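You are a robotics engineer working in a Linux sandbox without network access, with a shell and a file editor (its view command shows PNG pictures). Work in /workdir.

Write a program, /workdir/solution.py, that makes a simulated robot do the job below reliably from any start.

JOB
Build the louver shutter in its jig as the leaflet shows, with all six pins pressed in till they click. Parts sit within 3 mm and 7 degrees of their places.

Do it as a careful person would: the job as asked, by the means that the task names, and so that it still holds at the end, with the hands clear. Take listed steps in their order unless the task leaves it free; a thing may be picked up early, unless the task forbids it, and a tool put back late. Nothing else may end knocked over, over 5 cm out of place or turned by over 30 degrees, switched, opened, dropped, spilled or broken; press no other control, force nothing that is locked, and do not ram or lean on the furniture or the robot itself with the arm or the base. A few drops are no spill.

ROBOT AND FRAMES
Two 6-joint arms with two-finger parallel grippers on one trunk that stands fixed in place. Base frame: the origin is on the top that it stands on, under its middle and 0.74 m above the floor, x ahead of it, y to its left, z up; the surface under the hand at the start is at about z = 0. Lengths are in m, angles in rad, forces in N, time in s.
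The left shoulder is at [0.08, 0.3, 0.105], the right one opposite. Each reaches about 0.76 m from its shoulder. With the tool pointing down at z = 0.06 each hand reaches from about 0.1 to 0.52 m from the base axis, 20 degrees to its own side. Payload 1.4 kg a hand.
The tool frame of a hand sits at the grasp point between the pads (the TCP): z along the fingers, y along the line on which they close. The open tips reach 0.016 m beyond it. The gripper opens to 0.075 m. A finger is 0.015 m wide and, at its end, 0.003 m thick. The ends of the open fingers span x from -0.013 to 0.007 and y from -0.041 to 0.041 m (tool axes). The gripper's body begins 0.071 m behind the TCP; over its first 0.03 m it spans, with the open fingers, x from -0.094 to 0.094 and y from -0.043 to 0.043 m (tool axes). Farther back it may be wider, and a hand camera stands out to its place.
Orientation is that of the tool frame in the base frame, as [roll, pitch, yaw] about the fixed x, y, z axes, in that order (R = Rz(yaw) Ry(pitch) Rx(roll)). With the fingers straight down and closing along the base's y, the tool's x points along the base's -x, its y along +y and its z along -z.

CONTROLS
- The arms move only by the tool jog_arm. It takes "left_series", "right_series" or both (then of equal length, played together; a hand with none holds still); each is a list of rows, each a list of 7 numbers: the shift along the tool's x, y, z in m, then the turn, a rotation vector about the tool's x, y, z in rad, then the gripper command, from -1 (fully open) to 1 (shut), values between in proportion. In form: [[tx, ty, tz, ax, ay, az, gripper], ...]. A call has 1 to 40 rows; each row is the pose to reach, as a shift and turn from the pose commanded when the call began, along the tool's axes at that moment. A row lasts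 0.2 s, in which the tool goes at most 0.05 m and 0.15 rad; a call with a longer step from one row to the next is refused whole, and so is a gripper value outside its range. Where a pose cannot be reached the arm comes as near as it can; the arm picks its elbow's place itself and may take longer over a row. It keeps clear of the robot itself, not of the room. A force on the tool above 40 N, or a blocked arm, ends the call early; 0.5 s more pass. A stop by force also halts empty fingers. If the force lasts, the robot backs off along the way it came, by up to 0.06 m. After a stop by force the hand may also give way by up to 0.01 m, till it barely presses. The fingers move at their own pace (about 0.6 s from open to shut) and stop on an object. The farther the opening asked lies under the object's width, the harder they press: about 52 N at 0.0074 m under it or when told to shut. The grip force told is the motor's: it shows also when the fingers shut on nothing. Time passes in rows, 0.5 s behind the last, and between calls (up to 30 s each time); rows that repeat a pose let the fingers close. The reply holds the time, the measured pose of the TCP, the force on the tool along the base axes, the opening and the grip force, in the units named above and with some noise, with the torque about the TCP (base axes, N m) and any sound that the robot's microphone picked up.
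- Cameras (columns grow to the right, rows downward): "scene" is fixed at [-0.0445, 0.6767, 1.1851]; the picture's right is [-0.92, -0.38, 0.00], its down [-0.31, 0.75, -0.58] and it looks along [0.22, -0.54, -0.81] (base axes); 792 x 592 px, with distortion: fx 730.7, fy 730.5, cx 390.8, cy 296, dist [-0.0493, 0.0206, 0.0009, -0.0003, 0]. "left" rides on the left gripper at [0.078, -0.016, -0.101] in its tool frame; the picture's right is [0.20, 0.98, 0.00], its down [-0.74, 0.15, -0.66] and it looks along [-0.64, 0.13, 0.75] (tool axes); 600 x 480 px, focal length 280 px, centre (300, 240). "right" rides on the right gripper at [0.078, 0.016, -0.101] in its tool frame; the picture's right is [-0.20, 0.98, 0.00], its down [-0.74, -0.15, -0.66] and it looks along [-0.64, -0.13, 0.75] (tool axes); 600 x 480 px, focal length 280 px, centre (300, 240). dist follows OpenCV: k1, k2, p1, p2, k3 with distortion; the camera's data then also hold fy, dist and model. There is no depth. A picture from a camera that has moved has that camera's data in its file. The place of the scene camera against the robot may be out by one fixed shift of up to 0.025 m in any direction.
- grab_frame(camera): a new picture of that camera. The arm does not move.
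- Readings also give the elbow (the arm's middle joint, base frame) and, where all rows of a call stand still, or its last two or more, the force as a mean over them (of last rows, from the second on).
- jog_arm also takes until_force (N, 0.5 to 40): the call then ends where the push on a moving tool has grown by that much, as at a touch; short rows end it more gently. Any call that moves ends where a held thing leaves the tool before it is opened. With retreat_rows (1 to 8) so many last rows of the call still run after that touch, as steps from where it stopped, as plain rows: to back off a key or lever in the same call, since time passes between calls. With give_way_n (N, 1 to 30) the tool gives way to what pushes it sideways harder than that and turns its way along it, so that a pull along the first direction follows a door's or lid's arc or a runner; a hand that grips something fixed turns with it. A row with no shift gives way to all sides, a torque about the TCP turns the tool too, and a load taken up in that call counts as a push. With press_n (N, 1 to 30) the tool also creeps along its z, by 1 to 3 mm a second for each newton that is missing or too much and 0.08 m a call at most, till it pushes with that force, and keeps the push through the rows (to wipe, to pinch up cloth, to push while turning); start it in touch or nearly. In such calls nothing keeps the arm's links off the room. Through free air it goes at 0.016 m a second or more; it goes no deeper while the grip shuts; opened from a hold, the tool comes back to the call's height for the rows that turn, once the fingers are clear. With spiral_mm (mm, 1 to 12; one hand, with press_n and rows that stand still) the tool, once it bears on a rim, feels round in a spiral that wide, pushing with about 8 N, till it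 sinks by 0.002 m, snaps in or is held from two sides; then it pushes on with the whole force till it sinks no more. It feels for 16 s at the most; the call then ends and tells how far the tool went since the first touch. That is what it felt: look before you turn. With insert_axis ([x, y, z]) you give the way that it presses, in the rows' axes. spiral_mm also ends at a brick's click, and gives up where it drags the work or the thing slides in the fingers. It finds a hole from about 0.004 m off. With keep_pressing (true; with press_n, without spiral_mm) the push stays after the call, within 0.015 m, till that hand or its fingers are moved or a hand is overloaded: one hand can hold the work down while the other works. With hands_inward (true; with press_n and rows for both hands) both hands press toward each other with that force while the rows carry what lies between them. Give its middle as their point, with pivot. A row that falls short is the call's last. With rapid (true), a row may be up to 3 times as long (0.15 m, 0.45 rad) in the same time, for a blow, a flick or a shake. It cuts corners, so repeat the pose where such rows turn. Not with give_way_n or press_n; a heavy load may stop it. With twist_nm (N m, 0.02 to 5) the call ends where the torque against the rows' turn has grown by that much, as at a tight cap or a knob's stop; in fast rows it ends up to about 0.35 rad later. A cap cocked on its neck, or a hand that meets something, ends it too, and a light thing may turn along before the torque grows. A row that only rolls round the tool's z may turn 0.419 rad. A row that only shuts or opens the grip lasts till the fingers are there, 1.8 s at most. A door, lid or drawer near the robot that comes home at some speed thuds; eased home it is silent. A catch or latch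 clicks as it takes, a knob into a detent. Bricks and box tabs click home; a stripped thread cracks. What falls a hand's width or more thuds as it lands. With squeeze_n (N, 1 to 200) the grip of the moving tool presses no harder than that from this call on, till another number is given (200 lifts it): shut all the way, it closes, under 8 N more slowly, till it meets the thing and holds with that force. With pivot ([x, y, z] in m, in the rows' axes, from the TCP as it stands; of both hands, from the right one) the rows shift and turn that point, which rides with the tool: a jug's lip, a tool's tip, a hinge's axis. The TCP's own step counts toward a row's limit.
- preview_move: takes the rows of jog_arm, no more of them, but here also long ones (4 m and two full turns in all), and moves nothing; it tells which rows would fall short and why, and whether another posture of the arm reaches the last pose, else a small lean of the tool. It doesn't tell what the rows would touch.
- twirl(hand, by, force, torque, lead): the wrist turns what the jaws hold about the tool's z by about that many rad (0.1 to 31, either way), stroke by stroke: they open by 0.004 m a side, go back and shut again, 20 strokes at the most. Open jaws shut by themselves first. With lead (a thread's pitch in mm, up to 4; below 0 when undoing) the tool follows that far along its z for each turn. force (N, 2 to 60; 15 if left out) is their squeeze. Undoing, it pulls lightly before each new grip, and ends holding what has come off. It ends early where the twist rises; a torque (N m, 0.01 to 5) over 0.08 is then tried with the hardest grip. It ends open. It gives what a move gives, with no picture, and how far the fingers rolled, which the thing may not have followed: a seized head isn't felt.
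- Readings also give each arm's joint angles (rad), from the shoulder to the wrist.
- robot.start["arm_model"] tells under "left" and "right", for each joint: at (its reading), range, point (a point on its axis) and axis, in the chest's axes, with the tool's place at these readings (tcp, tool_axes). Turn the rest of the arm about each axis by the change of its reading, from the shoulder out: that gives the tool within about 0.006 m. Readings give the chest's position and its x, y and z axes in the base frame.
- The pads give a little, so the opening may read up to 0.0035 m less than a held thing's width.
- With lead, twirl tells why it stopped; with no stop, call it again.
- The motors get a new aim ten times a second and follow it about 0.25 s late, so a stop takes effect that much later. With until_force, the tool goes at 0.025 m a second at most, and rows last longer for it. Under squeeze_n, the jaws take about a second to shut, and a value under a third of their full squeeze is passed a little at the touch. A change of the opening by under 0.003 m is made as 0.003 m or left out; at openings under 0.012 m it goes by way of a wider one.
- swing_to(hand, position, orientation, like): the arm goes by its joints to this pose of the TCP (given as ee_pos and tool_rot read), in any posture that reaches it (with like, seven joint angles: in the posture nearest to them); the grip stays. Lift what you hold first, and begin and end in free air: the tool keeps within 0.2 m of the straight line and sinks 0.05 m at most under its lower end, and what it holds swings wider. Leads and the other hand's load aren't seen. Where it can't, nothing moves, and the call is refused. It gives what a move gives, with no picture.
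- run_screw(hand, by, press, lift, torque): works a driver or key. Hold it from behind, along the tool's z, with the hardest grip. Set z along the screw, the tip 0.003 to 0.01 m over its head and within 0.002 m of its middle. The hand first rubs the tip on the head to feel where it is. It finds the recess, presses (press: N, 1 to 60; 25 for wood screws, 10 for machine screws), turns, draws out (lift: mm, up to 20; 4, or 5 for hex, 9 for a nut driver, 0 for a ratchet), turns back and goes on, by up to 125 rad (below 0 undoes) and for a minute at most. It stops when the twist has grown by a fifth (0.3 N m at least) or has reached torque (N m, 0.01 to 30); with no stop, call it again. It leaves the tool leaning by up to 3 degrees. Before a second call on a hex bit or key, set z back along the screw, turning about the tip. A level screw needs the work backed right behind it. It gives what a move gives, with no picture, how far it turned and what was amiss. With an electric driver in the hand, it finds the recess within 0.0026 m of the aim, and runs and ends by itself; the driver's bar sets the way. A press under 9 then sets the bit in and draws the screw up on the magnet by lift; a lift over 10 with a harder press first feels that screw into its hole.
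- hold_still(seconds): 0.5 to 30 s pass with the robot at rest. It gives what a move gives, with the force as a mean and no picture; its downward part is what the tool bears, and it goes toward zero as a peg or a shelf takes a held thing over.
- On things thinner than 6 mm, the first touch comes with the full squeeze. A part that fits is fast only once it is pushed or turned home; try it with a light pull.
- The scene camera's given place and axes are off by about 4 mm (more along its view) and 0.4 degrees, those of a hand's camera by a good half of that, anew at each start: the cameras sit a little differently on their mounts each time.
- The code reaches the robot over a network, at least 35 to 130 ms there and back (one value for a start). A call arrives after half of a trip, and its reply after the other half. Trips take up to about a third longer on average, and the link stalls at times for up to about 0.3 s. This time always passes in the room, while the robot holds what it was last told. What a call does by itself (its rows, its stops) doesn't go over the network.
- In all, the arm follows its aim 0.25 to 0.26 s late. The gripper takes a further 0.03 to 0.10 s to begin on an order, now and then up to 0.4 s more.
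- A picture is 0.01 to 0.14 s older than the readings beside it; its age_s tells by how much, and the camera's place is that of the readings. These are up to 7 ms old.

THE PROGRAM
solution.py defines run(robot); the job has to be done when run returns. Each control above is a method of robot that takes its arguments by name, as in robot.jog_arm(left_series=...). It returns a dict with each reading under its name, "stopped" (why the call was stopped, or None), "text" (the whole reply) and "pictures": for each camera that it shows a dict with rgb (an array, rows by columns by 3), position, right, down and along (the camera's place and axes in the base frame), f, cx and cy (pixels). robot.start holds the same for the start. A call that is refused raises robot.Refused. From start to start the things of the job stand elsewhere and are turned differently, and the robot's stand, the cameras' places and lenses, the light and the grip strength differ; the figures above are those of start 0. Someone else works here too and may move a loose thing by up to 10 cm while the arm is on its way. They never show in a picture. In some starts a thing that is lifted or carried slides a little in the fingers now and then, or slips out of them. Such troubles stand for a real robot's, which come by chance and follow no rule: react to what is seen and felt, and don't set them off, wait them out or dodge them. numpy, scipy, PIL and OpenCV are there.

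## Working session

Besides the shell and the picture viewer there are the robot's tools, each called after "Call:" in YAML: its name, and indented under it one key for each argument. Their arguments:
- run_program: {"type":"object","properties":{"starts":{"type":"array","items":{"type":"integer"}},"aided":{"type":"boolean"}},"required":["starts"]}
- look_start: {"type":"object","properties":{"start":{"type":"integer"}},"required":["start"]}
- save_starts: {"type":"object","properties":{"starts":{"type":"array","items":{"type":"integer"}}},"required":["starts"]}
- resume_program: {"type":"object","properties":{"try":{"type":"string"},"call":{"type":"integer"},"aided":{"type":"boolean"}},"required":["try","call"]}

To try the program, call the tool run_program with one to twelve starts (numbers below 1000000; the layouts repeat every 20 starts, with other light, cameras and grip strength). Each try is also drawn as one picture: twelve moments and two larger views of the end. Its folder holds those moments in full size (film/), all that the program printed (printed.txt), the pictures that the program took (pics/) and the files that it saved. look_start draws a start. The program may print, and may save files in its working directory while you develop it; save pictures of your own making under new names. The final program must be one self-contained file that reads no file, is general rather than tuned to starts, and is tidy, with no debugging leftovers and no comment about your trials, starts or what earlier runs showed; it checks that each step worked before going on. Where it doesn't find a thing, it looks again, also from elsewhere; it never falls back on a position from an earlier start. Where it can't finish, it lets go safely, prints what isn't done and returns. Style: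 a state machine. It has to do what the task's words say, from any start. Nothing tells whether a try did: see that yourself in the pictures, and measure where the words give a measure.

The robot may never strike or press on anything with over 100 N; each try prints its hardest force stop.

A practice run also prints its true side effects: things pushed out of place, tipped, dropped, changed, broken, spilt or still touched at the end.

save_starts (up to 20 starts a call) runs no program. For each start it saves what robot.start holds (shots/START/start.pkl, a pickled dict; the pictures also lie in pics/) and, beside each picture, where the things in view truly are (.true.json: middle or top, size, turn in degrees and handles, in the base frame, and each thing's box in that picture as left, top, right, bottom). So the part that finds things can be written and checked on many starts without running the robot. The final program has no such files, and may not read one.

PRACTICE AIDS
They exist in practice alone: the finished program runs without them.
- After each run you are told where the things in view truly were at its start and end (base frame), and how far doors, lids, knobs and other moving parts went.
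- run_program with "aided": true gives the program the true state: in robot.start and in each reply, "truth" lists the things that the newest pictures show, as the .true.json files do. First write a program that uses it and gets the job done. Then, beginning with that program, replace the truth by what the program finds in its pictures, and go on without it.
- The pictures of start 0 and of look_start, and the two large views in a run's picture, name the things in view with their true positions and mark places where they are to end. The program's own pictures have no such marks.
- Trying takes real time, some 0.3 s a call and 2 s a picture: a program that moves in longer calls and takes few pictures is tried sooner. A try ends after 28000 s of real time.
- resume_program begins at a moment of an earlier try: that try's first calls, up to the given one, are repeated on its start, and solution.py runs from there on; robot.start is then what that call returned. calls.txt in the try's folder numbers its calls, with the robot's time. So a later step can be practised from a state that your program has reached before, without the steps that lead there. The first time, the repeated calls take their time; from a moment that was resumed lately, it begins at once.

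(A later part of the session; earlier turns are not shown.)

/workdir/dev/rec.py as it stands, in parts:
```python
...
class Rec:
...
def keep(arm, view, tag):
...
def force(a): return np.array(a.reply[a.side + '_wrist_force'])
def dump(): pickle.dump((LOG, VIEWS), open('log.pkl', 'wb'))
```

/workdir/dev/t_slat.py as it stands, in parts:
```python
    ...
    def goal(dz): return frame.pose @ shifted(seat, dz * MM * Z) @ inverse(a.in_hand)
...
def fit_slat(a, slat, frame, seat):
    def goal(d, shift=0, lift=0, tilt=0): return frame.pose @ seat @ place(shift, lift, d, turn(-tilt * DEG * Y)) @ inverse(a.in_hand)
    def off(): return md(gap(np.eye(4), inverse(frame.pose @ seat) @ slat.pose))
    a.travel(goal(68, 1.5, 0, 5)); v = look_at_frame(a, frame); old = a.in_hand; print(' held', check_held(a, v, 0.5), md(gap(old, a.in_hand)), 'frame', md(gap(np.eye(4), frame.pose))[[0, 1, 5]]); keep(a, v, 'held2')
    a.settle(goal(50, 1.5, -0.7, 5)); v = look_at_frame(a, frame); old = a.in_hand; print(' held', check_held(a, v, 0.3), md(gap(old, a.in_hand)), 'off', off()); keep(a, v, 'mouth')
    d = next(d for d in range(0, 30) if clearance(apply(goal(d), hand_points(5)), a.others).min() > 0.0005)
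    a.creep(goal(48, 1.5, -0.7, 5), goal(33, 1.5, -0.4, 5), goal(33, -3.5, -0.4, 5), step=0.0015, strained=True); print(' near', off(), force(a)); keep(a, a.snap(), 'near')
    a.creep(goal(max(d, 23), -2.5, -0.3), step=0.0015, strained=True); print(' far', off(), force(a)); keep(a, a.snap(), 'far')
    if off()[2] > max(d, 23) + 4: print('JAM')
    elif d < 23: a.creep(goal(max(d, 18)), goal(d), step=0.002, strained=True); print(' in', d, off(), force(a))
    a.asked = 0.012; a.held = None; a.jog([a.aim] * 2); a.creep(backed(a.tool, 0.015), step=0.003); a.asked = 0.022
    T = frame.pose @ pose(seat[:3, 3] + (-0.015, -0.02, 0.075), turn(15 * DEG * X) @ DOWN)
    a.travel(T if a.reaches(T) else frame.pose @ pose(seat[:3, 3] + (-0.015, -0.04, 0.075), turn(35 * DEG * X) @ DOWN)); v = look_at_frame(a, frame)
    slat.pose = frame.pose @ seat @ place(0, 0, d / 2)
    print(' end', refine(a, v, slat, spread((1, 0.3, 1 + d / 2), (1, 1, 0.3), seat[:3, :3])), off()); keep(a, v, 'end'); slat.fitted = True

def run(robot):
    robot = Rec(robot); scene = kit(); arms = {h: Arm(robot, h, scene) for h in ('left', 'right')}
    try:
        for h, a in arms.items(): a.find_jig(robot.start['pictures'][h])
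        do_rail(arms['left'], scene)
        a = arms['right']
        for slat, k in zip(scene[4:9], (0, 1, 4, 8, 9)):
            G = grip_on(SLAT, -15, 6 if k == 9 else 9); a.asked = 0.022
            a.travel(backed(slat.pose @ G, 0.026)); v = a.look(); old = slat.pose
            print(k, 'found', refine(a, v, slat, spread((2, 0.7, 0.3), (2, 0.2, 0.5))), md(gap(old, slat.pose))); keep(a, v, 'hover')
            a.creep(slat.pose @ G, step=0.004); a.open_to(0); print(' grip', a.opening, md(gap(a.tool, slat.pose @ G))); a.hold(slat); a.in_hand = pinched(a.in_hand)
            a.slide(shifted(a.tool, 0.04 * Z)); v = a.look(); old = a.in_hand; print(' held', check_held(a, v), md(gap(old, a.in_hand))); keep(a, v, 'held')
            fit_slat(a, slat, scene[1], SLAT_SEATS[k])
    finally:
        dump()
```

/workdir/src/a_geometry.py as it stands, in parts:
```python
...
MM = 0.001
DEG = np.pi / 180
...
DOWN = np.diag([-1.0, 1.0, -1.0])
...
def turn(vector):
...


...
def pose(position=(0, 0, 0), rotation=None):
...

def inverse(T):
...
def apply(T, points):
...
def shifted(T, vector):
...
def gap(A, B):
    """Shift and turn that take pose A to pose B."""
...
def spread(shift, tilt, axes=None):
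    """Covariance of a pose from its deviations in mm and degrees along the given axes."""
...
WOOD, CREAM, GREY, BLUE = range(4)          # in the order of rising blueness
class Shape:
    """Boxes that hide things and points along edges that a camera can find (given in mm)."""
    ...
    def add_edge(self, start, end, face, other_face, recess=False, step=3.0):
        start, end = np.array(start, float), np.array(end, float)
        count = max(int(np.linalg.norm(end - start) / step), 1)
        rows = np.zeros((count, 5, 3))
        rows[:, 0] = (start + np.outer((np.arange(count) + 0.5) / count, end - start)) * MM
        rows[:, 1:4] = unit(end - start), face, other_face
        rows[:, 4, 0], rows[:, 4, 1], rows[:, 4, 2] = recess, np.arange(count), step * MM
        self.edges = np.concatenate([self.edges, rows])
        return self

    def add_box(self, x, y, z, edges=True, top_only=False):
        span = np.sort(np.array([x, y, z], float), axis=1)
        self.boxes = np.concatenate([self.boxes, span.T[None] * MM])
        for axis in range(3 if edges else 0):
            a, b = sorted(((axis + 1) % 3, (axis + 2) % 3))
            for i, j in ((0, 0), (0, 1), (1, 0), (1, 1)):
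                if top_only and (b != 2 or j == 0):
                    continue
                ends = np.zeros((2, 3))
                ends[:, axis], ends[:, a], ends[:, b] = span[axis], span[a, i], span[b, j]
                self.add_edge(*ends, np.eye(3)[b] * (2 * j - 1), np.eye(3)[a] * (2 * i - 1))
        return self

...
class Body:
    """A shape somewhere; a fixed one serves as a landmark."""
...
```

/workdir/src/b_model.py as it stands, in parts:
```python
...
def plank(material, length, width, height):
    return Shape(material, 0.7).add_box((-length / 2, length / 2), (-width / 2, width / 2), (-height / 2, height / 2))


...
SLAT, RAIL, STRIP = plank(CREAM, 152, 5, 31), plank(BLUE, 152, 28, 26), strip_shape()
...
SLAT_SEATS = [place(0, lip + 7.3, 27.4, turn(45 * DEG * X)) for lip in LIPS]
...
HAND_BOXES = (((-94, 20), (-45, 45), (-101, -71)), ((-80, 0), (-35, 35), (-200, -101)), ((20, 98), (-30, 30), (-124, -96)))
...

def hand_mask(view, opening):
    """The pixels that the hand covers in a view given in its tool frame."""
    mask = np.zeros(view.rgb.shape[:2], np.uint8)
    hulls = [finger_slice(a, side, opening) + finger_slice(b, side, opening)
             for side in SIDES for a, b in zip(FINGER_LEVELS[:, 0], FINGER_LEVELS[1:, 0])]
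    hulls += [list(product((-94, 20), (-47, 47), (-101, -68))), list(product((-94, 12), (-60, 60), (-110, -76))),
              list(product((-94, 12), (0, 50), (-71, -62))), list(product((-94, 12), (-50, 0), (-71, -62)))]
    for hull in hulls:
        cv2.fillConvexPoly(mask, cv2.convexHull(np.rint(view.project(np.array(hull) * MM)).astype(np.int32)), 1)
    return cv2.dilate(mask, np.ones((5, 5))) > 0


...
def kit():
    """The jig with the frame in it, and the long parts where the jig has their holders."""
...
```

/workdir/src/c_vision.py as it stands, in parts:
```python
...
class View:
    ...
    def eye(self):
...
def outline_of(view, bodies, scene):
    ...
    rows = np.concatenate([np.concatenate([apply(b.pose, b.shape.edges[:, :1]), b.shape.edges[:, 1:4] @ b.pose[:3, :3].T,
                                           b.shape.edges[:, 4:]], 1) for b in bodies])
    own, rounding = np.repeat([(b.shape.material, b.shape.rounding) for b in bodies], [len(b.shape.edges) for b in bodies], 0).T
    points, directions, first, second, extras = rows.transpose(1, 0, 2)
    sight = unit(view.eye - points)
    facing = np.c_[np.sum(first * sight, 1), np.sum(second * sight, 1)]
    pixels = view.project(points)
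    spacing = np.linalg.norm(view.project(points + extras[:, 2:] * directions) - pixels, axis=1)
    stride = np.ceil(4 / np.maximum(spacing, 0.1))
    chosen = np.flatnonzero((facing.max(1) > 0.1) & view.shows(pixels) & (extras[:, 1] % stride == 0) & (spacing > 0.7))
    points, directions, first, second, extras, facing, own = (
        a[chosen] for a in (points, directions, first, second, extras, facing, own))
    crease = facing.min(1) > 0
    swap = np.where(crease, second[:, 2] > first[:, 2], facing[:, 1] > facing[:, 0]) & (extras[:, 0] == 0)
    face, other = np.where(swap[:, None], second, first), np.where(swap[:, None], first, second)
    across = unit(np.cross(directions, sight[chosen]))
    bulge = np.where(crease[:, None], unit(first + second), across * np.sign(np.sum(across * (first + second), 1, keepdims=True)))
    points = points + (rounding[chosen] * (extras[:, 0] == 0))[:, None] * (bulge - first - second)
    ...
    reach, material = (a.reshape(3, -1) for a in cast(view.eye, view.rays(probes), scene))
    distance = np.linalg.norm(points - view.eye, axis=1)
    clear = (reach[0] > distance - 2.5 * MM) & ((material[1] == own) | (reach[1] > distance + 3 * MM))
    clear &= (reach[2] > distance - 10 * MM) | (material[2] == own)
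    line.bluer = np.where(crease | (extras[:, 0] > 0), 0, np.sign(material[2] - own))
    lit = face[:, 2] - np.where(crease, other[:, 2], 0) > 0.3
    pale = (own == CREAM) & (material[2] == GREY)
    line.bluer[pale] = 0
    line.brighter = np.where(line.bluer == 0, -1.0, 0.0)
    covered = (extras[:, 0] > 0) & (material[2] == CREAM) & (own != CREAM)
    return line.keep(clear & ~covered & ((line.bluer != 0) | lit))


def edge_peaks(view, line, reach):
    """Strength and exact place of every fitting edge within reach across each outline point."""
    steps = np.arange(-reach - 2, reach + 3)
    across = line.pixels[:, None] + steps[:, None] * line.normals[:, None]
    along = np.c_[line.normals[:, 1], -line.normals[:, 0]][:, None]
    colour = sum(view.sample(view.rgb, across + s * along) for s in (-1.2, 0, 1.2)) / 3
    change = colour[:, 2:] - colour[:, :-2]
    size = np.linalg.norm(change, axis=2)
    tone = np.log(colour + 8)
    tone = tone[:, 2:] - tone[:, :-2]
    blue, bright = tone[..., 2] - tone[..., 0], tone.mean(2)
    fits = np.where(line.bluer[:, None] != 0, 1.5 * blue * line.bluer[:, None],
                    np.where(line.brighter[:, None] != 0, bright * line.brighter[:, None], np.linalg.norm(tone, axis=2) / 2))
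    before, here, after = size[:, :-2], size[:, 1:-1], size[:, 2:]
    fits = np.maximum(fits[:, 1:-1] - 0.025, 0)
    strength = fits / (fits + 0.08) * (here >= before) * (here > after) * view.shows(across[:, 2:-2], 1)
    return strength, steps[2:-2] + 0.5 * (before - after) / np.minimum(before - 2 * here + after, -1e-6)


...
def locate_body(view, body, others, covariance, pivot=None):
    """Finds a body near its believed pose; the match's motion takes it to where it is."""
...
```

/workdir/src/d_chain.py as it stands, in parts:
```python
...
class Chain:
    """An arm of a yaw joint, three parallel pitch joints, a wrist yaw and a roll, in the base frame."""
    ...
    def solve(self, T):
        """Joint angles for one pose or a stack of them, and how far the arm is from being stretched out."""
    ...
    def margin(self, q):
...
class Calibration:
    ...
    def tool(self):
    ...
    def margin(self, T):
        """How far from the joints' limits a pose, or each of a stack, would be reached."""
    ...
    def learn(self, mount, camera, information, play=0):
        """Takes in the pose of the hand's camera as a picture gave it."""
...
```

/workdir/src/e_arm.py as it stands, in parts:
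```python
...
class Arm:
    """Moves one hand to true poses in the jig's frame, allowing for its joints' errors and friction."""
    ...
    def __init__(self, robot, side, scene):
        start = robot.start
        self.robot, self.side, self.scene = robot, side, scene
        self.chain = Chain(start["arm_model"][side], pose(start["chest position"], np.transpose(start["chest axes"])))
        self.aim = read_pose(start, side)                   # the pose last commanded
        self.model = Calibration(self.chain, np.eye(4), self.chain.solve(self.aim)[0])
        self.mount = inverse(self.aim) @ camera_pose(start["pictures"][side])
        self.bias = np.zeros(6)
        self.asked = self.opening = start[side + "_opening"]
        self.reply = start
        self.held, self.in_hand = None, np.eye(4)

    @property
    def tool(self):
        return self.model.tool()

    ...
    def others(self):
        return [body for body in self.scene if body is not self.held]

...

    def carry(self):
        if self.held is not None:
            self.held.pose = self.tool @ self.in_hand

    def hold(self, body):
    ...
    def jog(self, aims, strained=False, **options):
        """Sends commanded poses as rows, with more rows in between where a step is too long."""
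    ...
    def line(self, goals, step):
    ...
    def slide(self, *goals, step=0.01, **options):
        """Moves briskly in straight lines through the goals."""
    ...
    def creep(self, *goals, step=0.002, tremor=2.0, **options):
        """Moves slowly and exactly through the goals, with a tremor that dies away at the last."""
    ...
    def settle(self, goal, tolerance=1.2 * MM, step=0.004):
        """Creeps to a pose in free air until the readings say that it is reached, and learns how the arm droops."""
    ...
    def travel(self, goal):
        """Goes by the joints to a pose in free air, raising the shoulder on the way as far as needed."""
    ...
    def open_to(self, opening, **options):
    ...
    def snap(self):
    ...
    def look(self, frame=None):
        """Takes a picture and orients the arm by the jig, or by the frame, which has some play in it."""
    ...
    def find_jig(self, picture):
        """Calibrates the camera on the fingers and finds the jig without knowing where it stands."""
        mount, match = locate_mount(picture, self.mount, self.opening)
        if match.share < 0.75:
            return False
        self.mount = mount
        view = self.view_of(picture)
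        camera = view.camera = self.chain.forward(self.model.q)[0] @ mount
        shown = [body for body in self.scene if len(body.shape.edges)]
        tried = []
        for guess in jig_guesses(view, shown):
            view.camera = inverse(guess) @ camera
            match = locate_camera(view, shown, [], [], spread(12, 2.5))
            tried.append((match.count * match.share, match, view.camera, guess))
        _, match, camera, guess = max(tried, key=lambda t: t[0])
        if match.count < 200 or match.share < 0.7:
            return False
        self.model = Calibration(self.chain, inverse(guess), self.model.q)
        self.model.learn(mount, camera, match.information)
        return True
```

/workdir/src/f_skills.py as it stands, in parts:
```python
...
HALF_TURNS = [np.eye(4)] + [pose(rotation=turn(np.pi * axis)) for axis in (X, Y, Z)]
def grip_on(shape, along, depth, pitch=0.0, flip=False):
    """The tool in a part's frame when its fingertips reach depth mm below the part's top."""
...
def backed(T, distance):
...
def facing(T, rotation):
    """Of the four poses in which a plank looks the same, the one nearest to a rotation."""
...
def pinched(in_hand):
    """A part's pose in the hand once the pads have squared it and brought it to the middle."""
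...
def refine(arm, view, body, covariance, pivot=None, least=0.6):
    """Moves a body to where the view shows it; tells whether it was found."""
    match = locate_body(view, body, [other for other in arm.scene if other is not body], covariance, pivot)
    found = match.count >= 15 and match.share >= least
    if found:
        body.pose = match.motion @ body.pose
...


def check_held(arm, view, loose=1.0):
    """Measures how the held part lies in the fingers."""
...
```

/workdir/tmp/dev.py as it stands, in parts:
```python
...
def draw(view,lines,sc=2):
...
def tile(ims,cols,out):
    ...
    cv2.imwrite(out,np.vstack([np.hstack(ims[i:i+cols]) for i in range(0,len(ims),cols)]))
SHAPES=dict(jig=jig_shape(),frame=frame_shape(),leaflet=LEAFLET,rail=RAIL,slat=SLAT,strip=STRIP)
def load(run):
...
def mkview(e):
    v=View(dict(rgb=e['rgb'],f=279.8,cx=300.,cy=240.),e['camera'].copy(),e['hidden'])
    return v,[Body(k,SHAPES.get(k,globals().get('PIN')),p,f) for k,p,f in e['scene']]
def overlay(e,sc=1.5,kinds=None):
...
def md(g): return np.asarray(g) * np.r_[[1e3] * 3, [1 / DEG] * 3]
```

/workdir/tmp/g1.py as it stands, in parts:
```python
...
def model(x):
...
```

View /workdir/tmp/a.png

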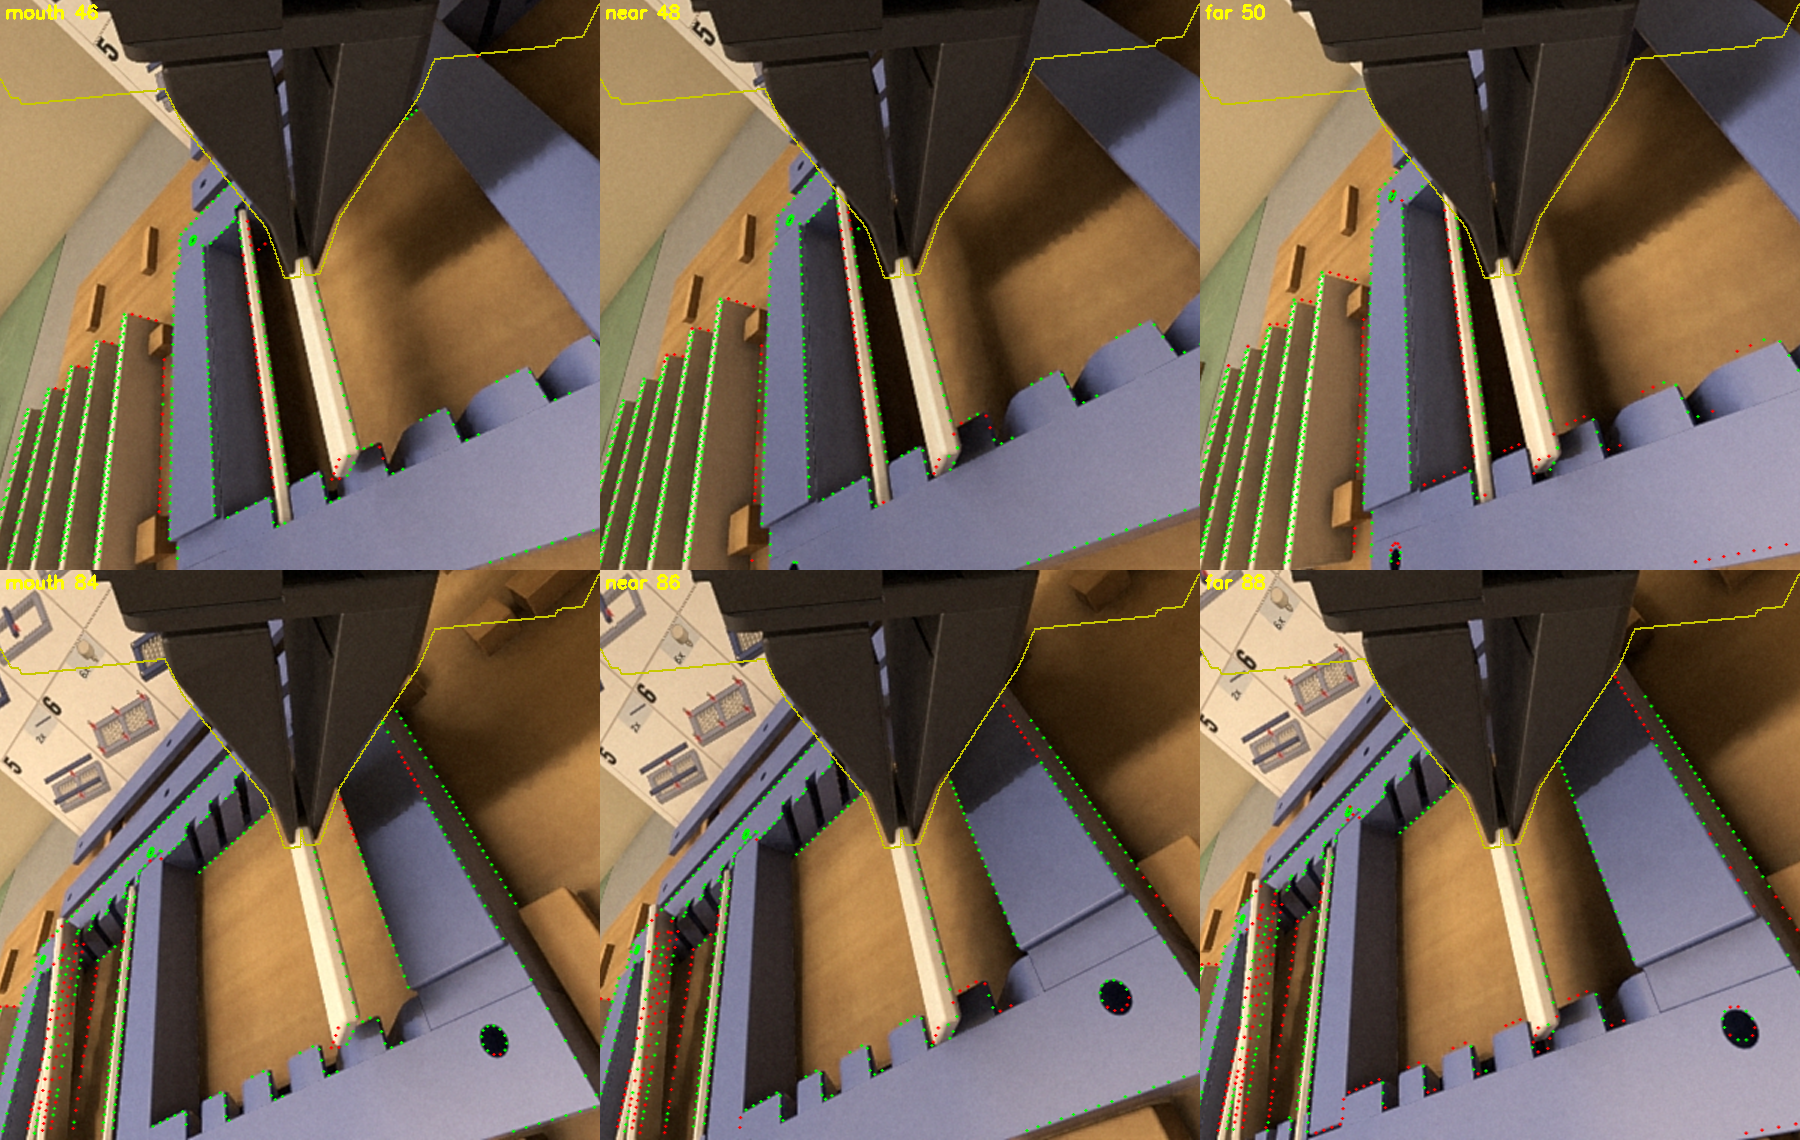

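```bash
cd /workdir; python - <<'EOF'
p='src/c_vision.py'; s=open(p).read()
s=s.replace("""    fits = np.where(line.bluer[:, None] != 0, 1.5 * blue * line.bluer[:, None],
                    np.where(line.brighter[:, None] != 0, bright * line.brighter[:, None], np.linalg.norm(tone, axis=2) / 2))
""","""    fits = np.maximum(1.5 * blue * line.bluer[:, None], bright * line.brighter[:, None])
""")
s=s.replace("line.brighter = np.where(line.bluer == 0, -1.0, 0.0)","line.brighter = np.where((line.bluer == 0) | (own == CREAM), -1.0, 0.0)")
s=s.replace("(facing.max(1) > 0.1)","(facing.max(1) > np.where(own == CREAM, 0.03, 0.1))")
open(p,'w').write(s)
EOF
cd tmp; export OMP_NUM_THREADS=1; cat > k1.py <<'EOF'
from dev import *
st=pickle.load(open('../shots/6/start.pkl','rb'))
C={h:Chain(st['arm_model'][h],pose(st['chest position'])) for h in ('left','right')}
print(C['left'].limits.T, C['left'].points, C['left'].wrist, C['left'].tool[:3,3])
def mg(h,T):
    q,s=C[h].solve(T); return np.minimum(s,C[h].margin(q)),q
G=grip_on(SLAT,-15,9); res=[]
for x in np.arange(0.2,0.46,0.04):
  for z in np.arange(0.1,0.36,0.04):
    for roll in (-90,):
      for y in (0,):
        S=pose([x,y,z],turn(roll*DEG*X)); L=S@G; R=S@HALF_TURNS[1]@G
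        m=min(mg('left',L)[0],mg('right',R)[0],mg('left',backed(L,0.04))[0],mg('right',backed(R,0.04))[0])
        res.append((m,x,z,mg('left',L)[1],mg('right',R)[1]))
for r in sorted(res,key=lambda r:-r[0])[:25]: print('%.2f x %.2f z %.2f'%r[:3],r[3],r[4])
LOG,V=load('012_start6')
for i in (1,2,3,9,16,17,30,31):
    v,S=mkview(V[i]); b=[b for b in S if b.kind=='slat']; T=V[i]['tool']; b=min(b,key=lambda b:np.linalg.norm(b.pose[:3,3]-T[:3,3]))
    b.pose=T@pinched(inverse(T)@b.pose)
    m=locate_body(v,b,[o for o in S if o is not b],spread((2,.3,1.2),(.3,1.2,.3),T[:3,:3]),T[:3,3]); print(V[i]['tag'],m.count,m.share,md(gap(np.eye(4),inverse(T)@m.motion@b.pose@pose(rotation=DOWN))))
EOF
python k1.py
```

```text
[[-2.583 -1.536  0.035 -1.536  0.035 -2.059]
 [ 3.019  2.059  3.054  1.536  3.107  2.059]] [[0.06  0.3   0.064]
 [0.08  0.3   0.105]
 [0.192 0.299 0.345]
 [0.442 0.298 0.376]
 [0.482 0.298 0.303]
 [0.443 0.298 0.267]] [0.442 0.298 0.302] [0.399 0.297 0.136]
0.37 x 0.20 z 0.26 [ 0.584 -0.526  2.633 -0.536  0.584  1.571] [ 0.584 -0.526  2.633 -0.536  0.584  1.571]
0.37 x 0.20 z 0.30 [ 0.584 -0.568  2.489 -0.35   0.584  1.571] [ 0.584 -0.568  2.49  -0.351  0.584  1.571]
0.37 x 0.20 z 0.34 [ 0.584 -0.573  2.332 -0.188  0.584  1.571] [ 0.584 -0.574  2.333 -0.189  0.584  1.571]
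0.30 x 0.24 z 0.22 [ 0.491 -0.253  2.656 -0.832  0.491  1.571] [ 0.491 -0.253  2.657 -0.833  0.491  1.571]
0.30 x 0.24 z 0.26 [ 0.491 -0.353  2.541 -0.617  0.491  1.571] [ 0.491 -0.354  2.542 -0.618  0.491  1.571]
0.30 x 0.24 z 0.30 [ 0.491 -0.407  2.408 -0.43   0.491  1.571] [ 0.491 -0.408  2.409 -0.43   0.491  1.571]
0.30 x 0.24 z 0.34 [ 0.491 -0.426  2.259 -0.262  0.491  1.571] [ 0.491 -0.426  2.26  -0.263  0.491  1.571]
0.25 x 0.24 z 0.18 [ 0.491 -0.095  2.747 -1.081  0.491  1.571] [ 0.491 -0.095  2.748 -1.082  0.491  1.571]
0.25 x 0.28 z 0.18 [ 0.422  0.045  2.612 -1.087  0.422  1.571] [ 0.422  0.045  2.613 -1.088  0.422  1.571]
0.25 x 0.28 z 0.22 [ 0.422 -0.096  2.534 -0.867  0.422  1.571] [ 0.422 -0.096  2.534 -0.868  0.422  1.571]
0.25 x 0.28 z 0.26 [ 0.422 -0.193  2.43  -0.666  0.422  1.571] [ 0.422 -0.193  2.431 -0.667  0.422  1.571]
0.25 x 0.28 z 0.30 [ 0.422 -0.252  2.306 -0.484  0.422  1.571] [ 0.422 -0.252  2.307 -0.484  0.422  1.571]
0.25 x 0.28 z 0.34 [ 0.422 -0.278  2.165 -0.316  0.422  1.571] [ 0.422 -0.278  2.165 -0.316  0.422  1.571]
0.24 x 0.20 z 0.22 [ 0.584 -0.431  2.761 -0.759  0.584  1.571] [ 0.584 -0.431  2.761 -0.759  0.584  1.571]
0.21 x 0.32 z 0.18 [ 0.369  0.171  2.465 -1.066  0.369  1.571] [ 0.369  0.171  2.466 -1.066  0.369  1.571]
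0.21 x 0.32 z 0.26 [ 0.369 -0.044  2.301 -0.687  0.369  1.571] [ 0.369 -0.044  2.302 -0.687  0.369  1.571]
0.21 x 0.32 z 0.14 [ 0.369  0.326  2.508 -1.263  0.369  1.571] [ 0.369  0.326  2.508 -1.264  0.369  1.571]
0.21 x 0.32 z 0.22 [ 0.369  0.047  2.395 -0.872  0.369  1.571] [ 0.369  0.047  2.396 -0.872  0.369  1.571]
0.21 x 0.32 z 0.30 [ 0.369 -0.102  2.185 -0.512  0.369  1.571] [ 0.369 -0.102  2.186 -0.513  0.369  1.571]
0.21 x 0.32 z 0.34 [ 0.369 -0.132  2.05  -0.347  0.369  1.571] [ 0.369 -0.133  2.051 -0.347  0.369  1.571]
0.20 x 0.28 z 0.14 [ 0.422  0.229  2.661 -1.319  0.422  1.571] [ 0.422  0.229  2.661 -1.32   0.422  1.571]
0.18 x 0.36 z 0.14 [ 0.327  0.422  2.345 -1.196  0.327  1.571] [ 0.327  0.422  2.346 -1.197  0.327  1.571]
0.18 x 0.36 z 0.18 [ 0.327  0.289  2.307 -1.025  0.327  1.571] [ 0.327  0.289  2.308 -1.026  0.327  1.571]
0.18 x 0.36 z 0.22 [ 0.327  0.18   2.244 -0.852  0.327  1.571] [ 0.327  0.18   2.244 -0.853  0.327  1.571]
0.18 x 0.36 z 0.26 [ 0.327  0.097  2.156 -0.682  0.327  1.571] [ 0.327  0.097  2.157 -0.683  0.327  1.571]
held 56 1.0 [-16.114  -0.002  22.144   0.093  -1.14    0.089]
held2 30 0.6382978723404256 [-14.623  -0.021  22.058   0.001  -0.84   -0.016]
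mouth 26 0.5777777777777777 [-16.136  -0.039  21.95    0.009  -1.027  -0.002]
held2 38 0.7916666666666666 [-13.137  -0.098  22.774   0.063  -0.244   0.01 ]
held2 31 0.6739130434782609 [-15.665  -0.115  22.206   0.157  -0.806   0.046]
mouth 33 0.7021276595744681 [-13.931  -0.098  22.387   0.182  -0.847   0.054]
held2 34 0.68 [-13.59    0.275  26.388   0.019  -1.418   0.316]
mouth 43 0.86 [-13.066  -0.018  25.502   0.003  -0.338   0.015]
```

```bash
cd /workdir/tmp; export OMP_NUM_THREADS=1; python - <<'EOF'
from dev import *
LOG,V=load('012_start6'); ims=[]; raw=[]
for i in (1,2,3,9,16,30):
    v,S=mkview(V[i]); b=[b for b in S if b.kind=='slat']; T=V[i]['tool']; b=min(b,key=lambda b:np.linalg.norm(b.pose[:3,3]-T[:3,3]))
    b.pose=T@pinched(inverse(T)@b.pose)
    m=locate_body(v,b,[o for o in S if o is not b],spread((2,.3,1.2),(.3,1.2,.3),T[:3,:3]),T[:3,3])
    ims.append(draw(v,[m],5)[340*5:430*5,290*5:350*5]); raw.append(draw(v,[],5)[340*5:430*5,290*5:350*5])
tile(ims+raw,6,'a.png')
EOF
```

```text
(no output)
```

View /workdir/tmp/a.png

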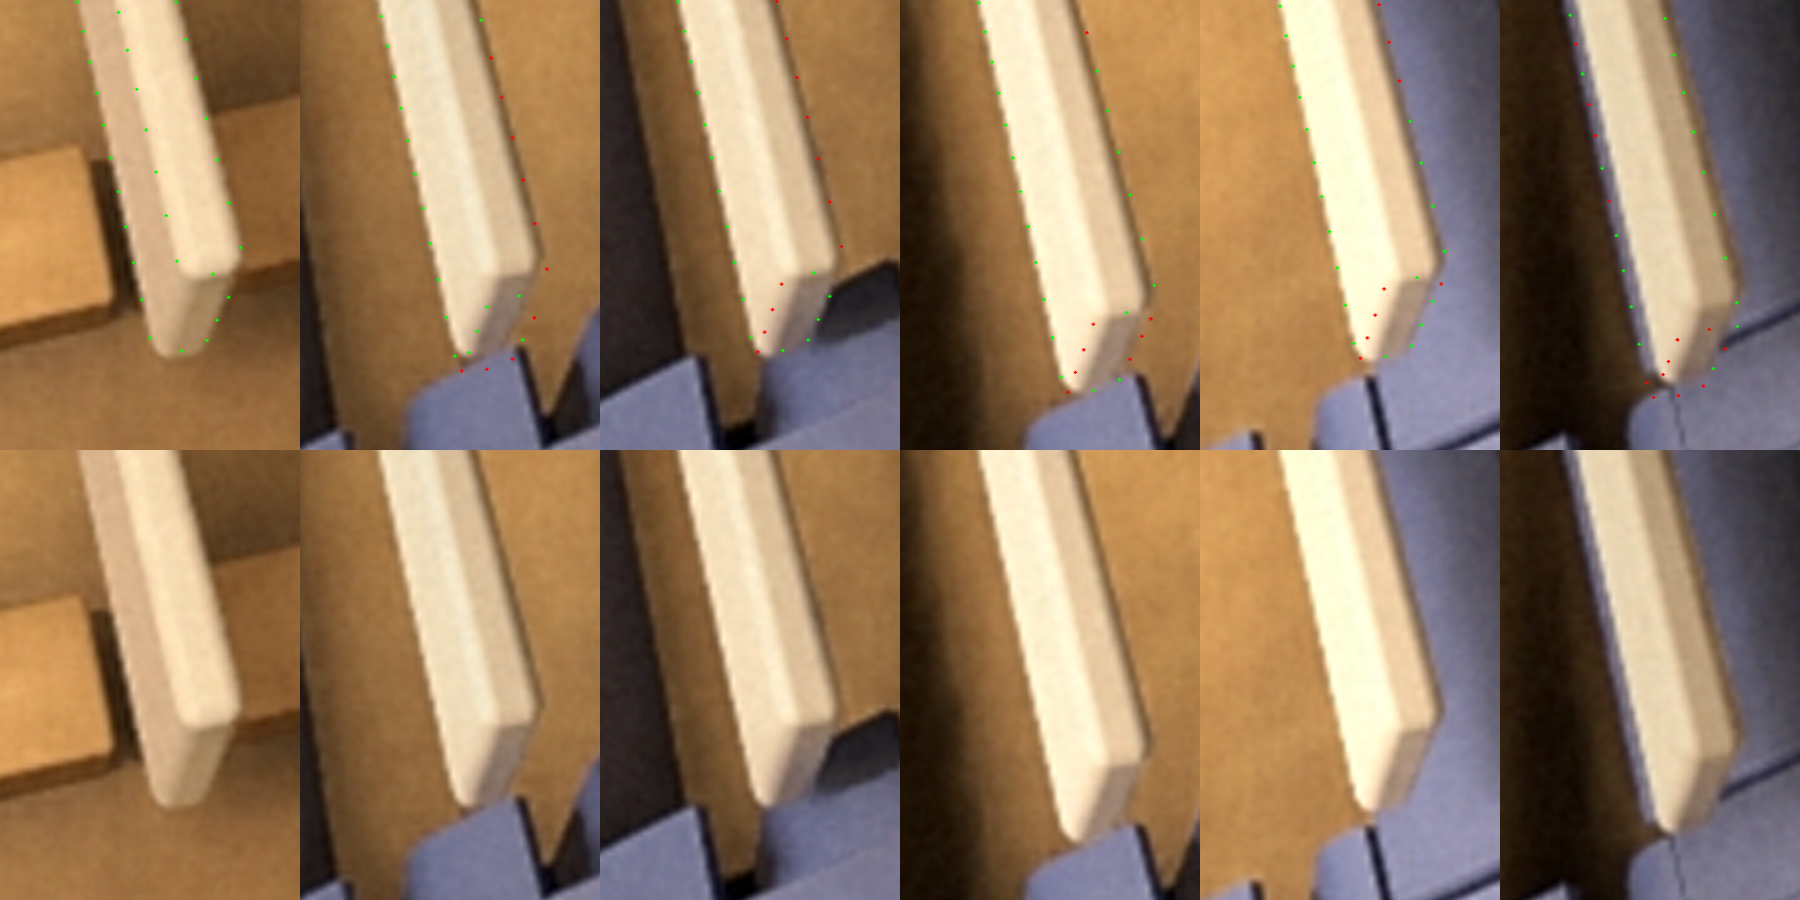

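```bash
cd /workdir; python - <<'EOF'
p='src/a_geometry.py'; s=open(p).read()
s=s.replace("""    def add_box(self, x, y, z, edges=True, top_only=False):
        span = np.sort(np.array([x, y, z], float), axis=1)
""","""    def add_box(self, x, y, z, edges=True, top_only=False, step=3.0):
        span = np.sort(np.array([x, y, z], float), axis=1)
        corner = self.rounding / MM * np.array([0.7, -0.7])
""")
s=s.replace("ends[:, axis], ends[:, a], ends[:, b] = span[axis], span[a, i], span[b, j]","ends[:, axis], ends[:, a], ends[:, b] = span[axis] + corner, span[a, i], span[b, j]")
s=s.replace("np.eye(3)[b] * (2 * j - 1), np.eye(3)[a] * (2 * i - 1))","np.eye(3)[b] * (2 * j - 1), np.eye(3)[a] * (2 * i - 1),\n                              step=min(step, np.ptp(ends[:, axis]) / 3.1))")
s=s.replace("rows[:, 4, 0], rows[:, 4, 1], rows[:, 4, 2] = recess, np.arange(count), step * MM","rows[:, 4, 0], rows[:, 4, 1], rows[:, 4, 2] = recess, np.arange(count) - count // 2, step * MM")
open(p,'w').write(s)
p='src/c_vision.py'; s=open(p).read()
s=s.replace("stride = np.ceil(4 / np.maximum(spacing, 0.1))","stride = np.ceil(np.where(extras[:, 2] < 2 * MM, 1.5, 4) / np.maximum(spacing, 0.1))")
open(p,'w').write(s)
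EOF
cd tmp; export OMP_NUM_THREADS=1; cat > k2.py <<'EOF'
from dev import *
np.set_printoptions(precision=2,suppress=True,linewidth=200)
D=[]
for run in ('012_start6','012_start0'):
    LOG,V=load(run); D+=[e for e in V if e['tag'] in('held','held2','mouth')]
for r in (0.7,1.1,1.5):
    sh=Shape(CREAM,r).add_box((-76,76),(-2.5,2.5),(-15.5,15.5)); out=[]
    for e in D:
        v,S=mkview(e); T=e['tool']; b=min([b for b in S if b.kind=='slat'],key=lambda b:np.linalg.norm(b.pose[:3,3]-T[:3,3])); b.shape=sh
        h=pinched(inverse(T)@b.pose); b.pose=T@pose(h[:3,3]-[0,0,0.0007],DOWN)
        m=locate_body(v,b,[o for o in S if o is not b],spread((2,.3,1.2),(.3,1.2,.3),T[:3,:3]),T[:3,3]); out.append(np.r_[md(gap(np.eye(4),inverse(T)@m.motion@b.pose@pose(rotation=DOWN))),m.share])
    out=np.array(out).reshape(-1,3,7); print(r,'share',out[:,:,6].mean(0),out[:,:,6].min(0),'x dev',(out[:,1:,0]-out[:,:1,0]).ravel()); print('  mean',out[[0,1,2,3,5,6,7,8]].mean(0)[:,:6].ravel(),'\n  std',(out-out.mean(1,keepdims=True)).std((0,1)))
EOF
python k2.py
```

```text
0.7 share [0.98 0.71 0.78] [0.97 0.56 0.6 ] x dev [-0.09 -0.02  0.03  0.08  0.1   0.09  0.21  0.08  0.07  0.13  0.04  0.09  0.27  0.04  0.07  0.18 -0.05  0.01  0.22  0.19]
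  mean [-14.78  -0.04  22.18   0.26  -0.66   0.15 -14.71  -0.01  21.71   0.04  -0.59   0.05 -14.71   0.01  21.78   0.03  -0.63   0.07] 
  std [0.07 0.04 0.23 0.11 0.08 0.04 0.13]
1.1 share [0.99 0.71 0.74] [0.97 0.56 0.59] x dev [ 0.03 -0.06 -0.06 -0.05  0.02  0.02  0.08 -0.   -0.02  0.09 -0.03  0.04  0.19 -0.01  0.01  0.11 -0.09 -0.04  1.83  0.14]
  mean [-14.62  -0.01  22.06   0.26  -0.62   0.15 -14.61   0.01  21.72   0.03  -0.61   0.06 -14.62   0.04  21.83   0.02  -0.62   0.07] 
  std [0.27 0.04 0.27 0.13 0.1  0.05 0.14]
1.5 share [0.99 0.75 0.79] [0.98 0.64 0.63] x dev [ 0.11 -0.29 -0.   -0.16 -0.02 -0.    0.05 -0.05  0.01  0.09 -0.08 -0.06  0.13 -0.16 -0.08  0.06 -0.14 -0.07  0.01  0.1 ]
  mean [-14.49   0.02  21.88   0.22  -0.66   0.14 -14.49   0.03  21.79   0.02  -0.58   0.06 -14.58   0.06  22.02   0.06  -0.68   0.1 ] 
  std [0.08 0.04 0.24 0.11 0.12 0.04 0.14]
```

```bash
cd /workdir; python - <<'EOF'
p='src/b_model.py'; s=open(p).read()
s=s.replace("return Shape(material, 0.7).add_box(","return Shape(material, 1.5 if material == CREAM else 0.7).add_box(")
s=s.replace('''def hand_mask(view, opening):''','''def hand_shape():
    """The hand as the other arm has to reckon with it."""
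    shape = Shape(GREY).add_box((-25, 7), (-10, 10), (-15, 15), edges=False).add_box((-75, 7), (-35, 35), (-71, -15), edges=False)
    for box in HAND_BOXES:
        shape.add_box(*box, edges=False)
    return shape


def hand_mask(view, opening):''')
open(p,'w').write(s)
p='src/e_arm.py'; s=open(p).read()
s=s.replace("""        self.held, self.in_hand = None, np.eye(4)

""","""        self.held, self.in_hand = None, np.eye(4)
        self.hand = Body("hand", hand_shape(), pose(Z))
        scene.append(self.hand)

""",1)
s=s.replace("return [body for body in self.scene if body is not self.held]","return [body for body in self.scene if body not in (self.held, self.hand)]")
s=s.replace("""    def carry(self):
        if self.held""","""    def carry(self):
        self.hand.pose = self.tool
        if self.held""")
s=s.replace("""        self.model.learn(mount, camera, match.information)
        return True""","""        self.model.learn(mount, camera, match.information)
        self.carry()
        return True""")
open(p,'w').write(s)
p='src/f_skills.py'; s=open(p).read()
s=s.replace("[other for other in arm.scene if other is not body]","[other for other in arm.scene if other not in (body, arm.hand)]")
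open(p,'w').write(s)
p='dev/t_slat.py'; s=open(p).read()
s=s.replace("goal(33, -3.5, -0.4, 5)","goal(33, -6, -0.4, 5)").replace("goal(max(d, 23), -2.5, -0.3)","goal(max(d, 23), -5, -0.3)").replace("if off()[2] > max(d, 23) + 4:","if off()[2] > max(d, 23) + 4 or off()[1] > 2.3:")
s=s[:s.index('def run(robot)')]
open(p,'w').write(s)
p='tmp/dev.py'; s=open(p).read()
s=s.replace("SHAPES=dict(","SHAPES=dict(hand=hand_shape(),").replace("for k,p,f in e['scene']]","for k,p,f in e['scene'] if k!='hand' or np.linalg.norm(p[:3,3]-e['tool'][:3,3])>1e-4]")
open(p,'w').write(s)
EOF
cat > dev/t_hand.py <<'EOF'

def run(robot):
    robot = Rec(robot); scene = kit(); arms = {h: Arm(robot, h, scene) for h in ('left', 'right')}
    try:
        for h, a in arms.items(): a.find_jig(robot.start['pictures'][h])
        L, R = arms['left'], arms['right']
        for slat, k in zip(scene[9:14], (0, 1, 2, 8, 9)):
            a = L
            G = grip_on(SLAT, -15, 9); a.asked = 0.022
            a.travel(backed(slat.pose @ G, 0.026)); v = a.look(); old = slat.pose
            print(k, 'found', refine(a, v, slat, spread((2, 0.7, 0.3), (2, 0.2, 0.5))), md(gap(old, slat.pose))); keep(a, v, 'hover')
            a.creep(slat.pose @ G, step=0.004); a.open_to(0); print(' grip', a.opening, md(gap(a.tool, slat.pose @ G))); a.hold(slat); a.in_hand = pinched(a.in_hand)
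            a.slide(shifted(a.tool, 0.04 * Z)); v = a.look(); old = a.in_hand; print(' held', check_held(a, v), md(gap(old, a.in_hand))); keep(a, v, 'held')
            S = pose(apply(L.model.base, (0.27, 0, 0.2)) / 2 + apply(R.model.base, (0.27, 0, 0.2)) / 2, turn(-90 * DEG * X))
            L.travel(S @ inverse(L.in_hand)); old = L.tool; v = L.look(); print(' L orient', v.oriented, md(gap(old, L.tool))); keep(L, v, 'give')
            G = HALF_TURNS[1] @ grip_on(SLAT, -15, 6 if k == 9 else 9); R.asked = 0.03
            R.travel(backed(slat.pose @ G, 0.035)); old = R.tool; v = R.look(); print(' R orient', v.oriented, md(gap(old, R.tool))); keep(R, v, 'take')
            R.settle(backed(slat.pose @ G, 0.015)); v = R.snap(); old = slat.pose
            print(' seen', refine(R, v, slat, spread(1.5, 0.7)), md(gap(old, slat.pose))); keep(R, v, 'take2')
            R.creep(slat.pose @ G, step=0.003); print(' at', md(gap(R.tool, slat.pose @ G)), R.reply['text'][-200:] if k == 0 else '')
            R.open_to(0); R.hold(slat); R.in_hand = pinched(R.in_hand); print(' shut', R.opening, force(R), R.reply['left_wrist_force']); keep(R, R.snap(), 'both')
            L.held = None; L.open_to(0.025); L.slide(backed(L.tool, 0.05)); L.travel(pose([-0.015, 0.3, 0.1], DOWN))
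            R.jog([R.aim]); v = R.look(); old = R.in_hand; print(' held', R.opening, check_held(R, v), md(gap(old, R.in_hand)), md(gap(np.eye(4), R.in_hand @ pose(rotation=DOWN)))); keep(R, v, 'taken')
            fit_slat(R, slat, scene[1], SLAT_SEATS[k])
            R.travel(pose([-0.015, -0.25, 0.13], DOWN))
    finally:
        dump()
EOF
./build.sh dev/rec.py dev/t_slat.py dev/t_hand.py; cd tmp; OMP_NUM_THREADS=1 python fake.py 6 | tail -12
```

```text
1051 solution.py
 L orient False [0. 0. 0. 0. 0. 0.]
 R orient False [0. 0. 0. 0. 0. 0.]
 seen False [0. 0. 0. 0. 0. 0.]
 at [-0.03 -0.02  0.01  0.   -0.   -0.  ] 
 shut 0.0 [-0.9  0.2  0.2] [-0.5, 0.8, -0.6]
 held 0.0 False [0. 0. 0. 0. 0. 0.] [-14.97   0.    24.98  -0.    -0.    -0.  ]
 held False [0. 0. 0. 0. 0. 0.] frame [0. 0. 0.]
 held False [0. 0. 0. 0. 0. 0.] off [ 1.52 -0.73 49.99  0.   -5.   -0.  ]
 near [-5.99 -0.42 32.99  0.   -5.   -0.  ] [-0.9  0.2  0.2]
 far [-4.99 -0.32 22.99  0.   -0.   -0.  ] [-0.9  0.2  0.2]
 in 21 [ 0.01 -0.02 20.98  0.   -0.   -0.  ] [-0.9  0.2  0.2]
 end False [ 0.   0.  10.5  0.   0.   0. ]
```

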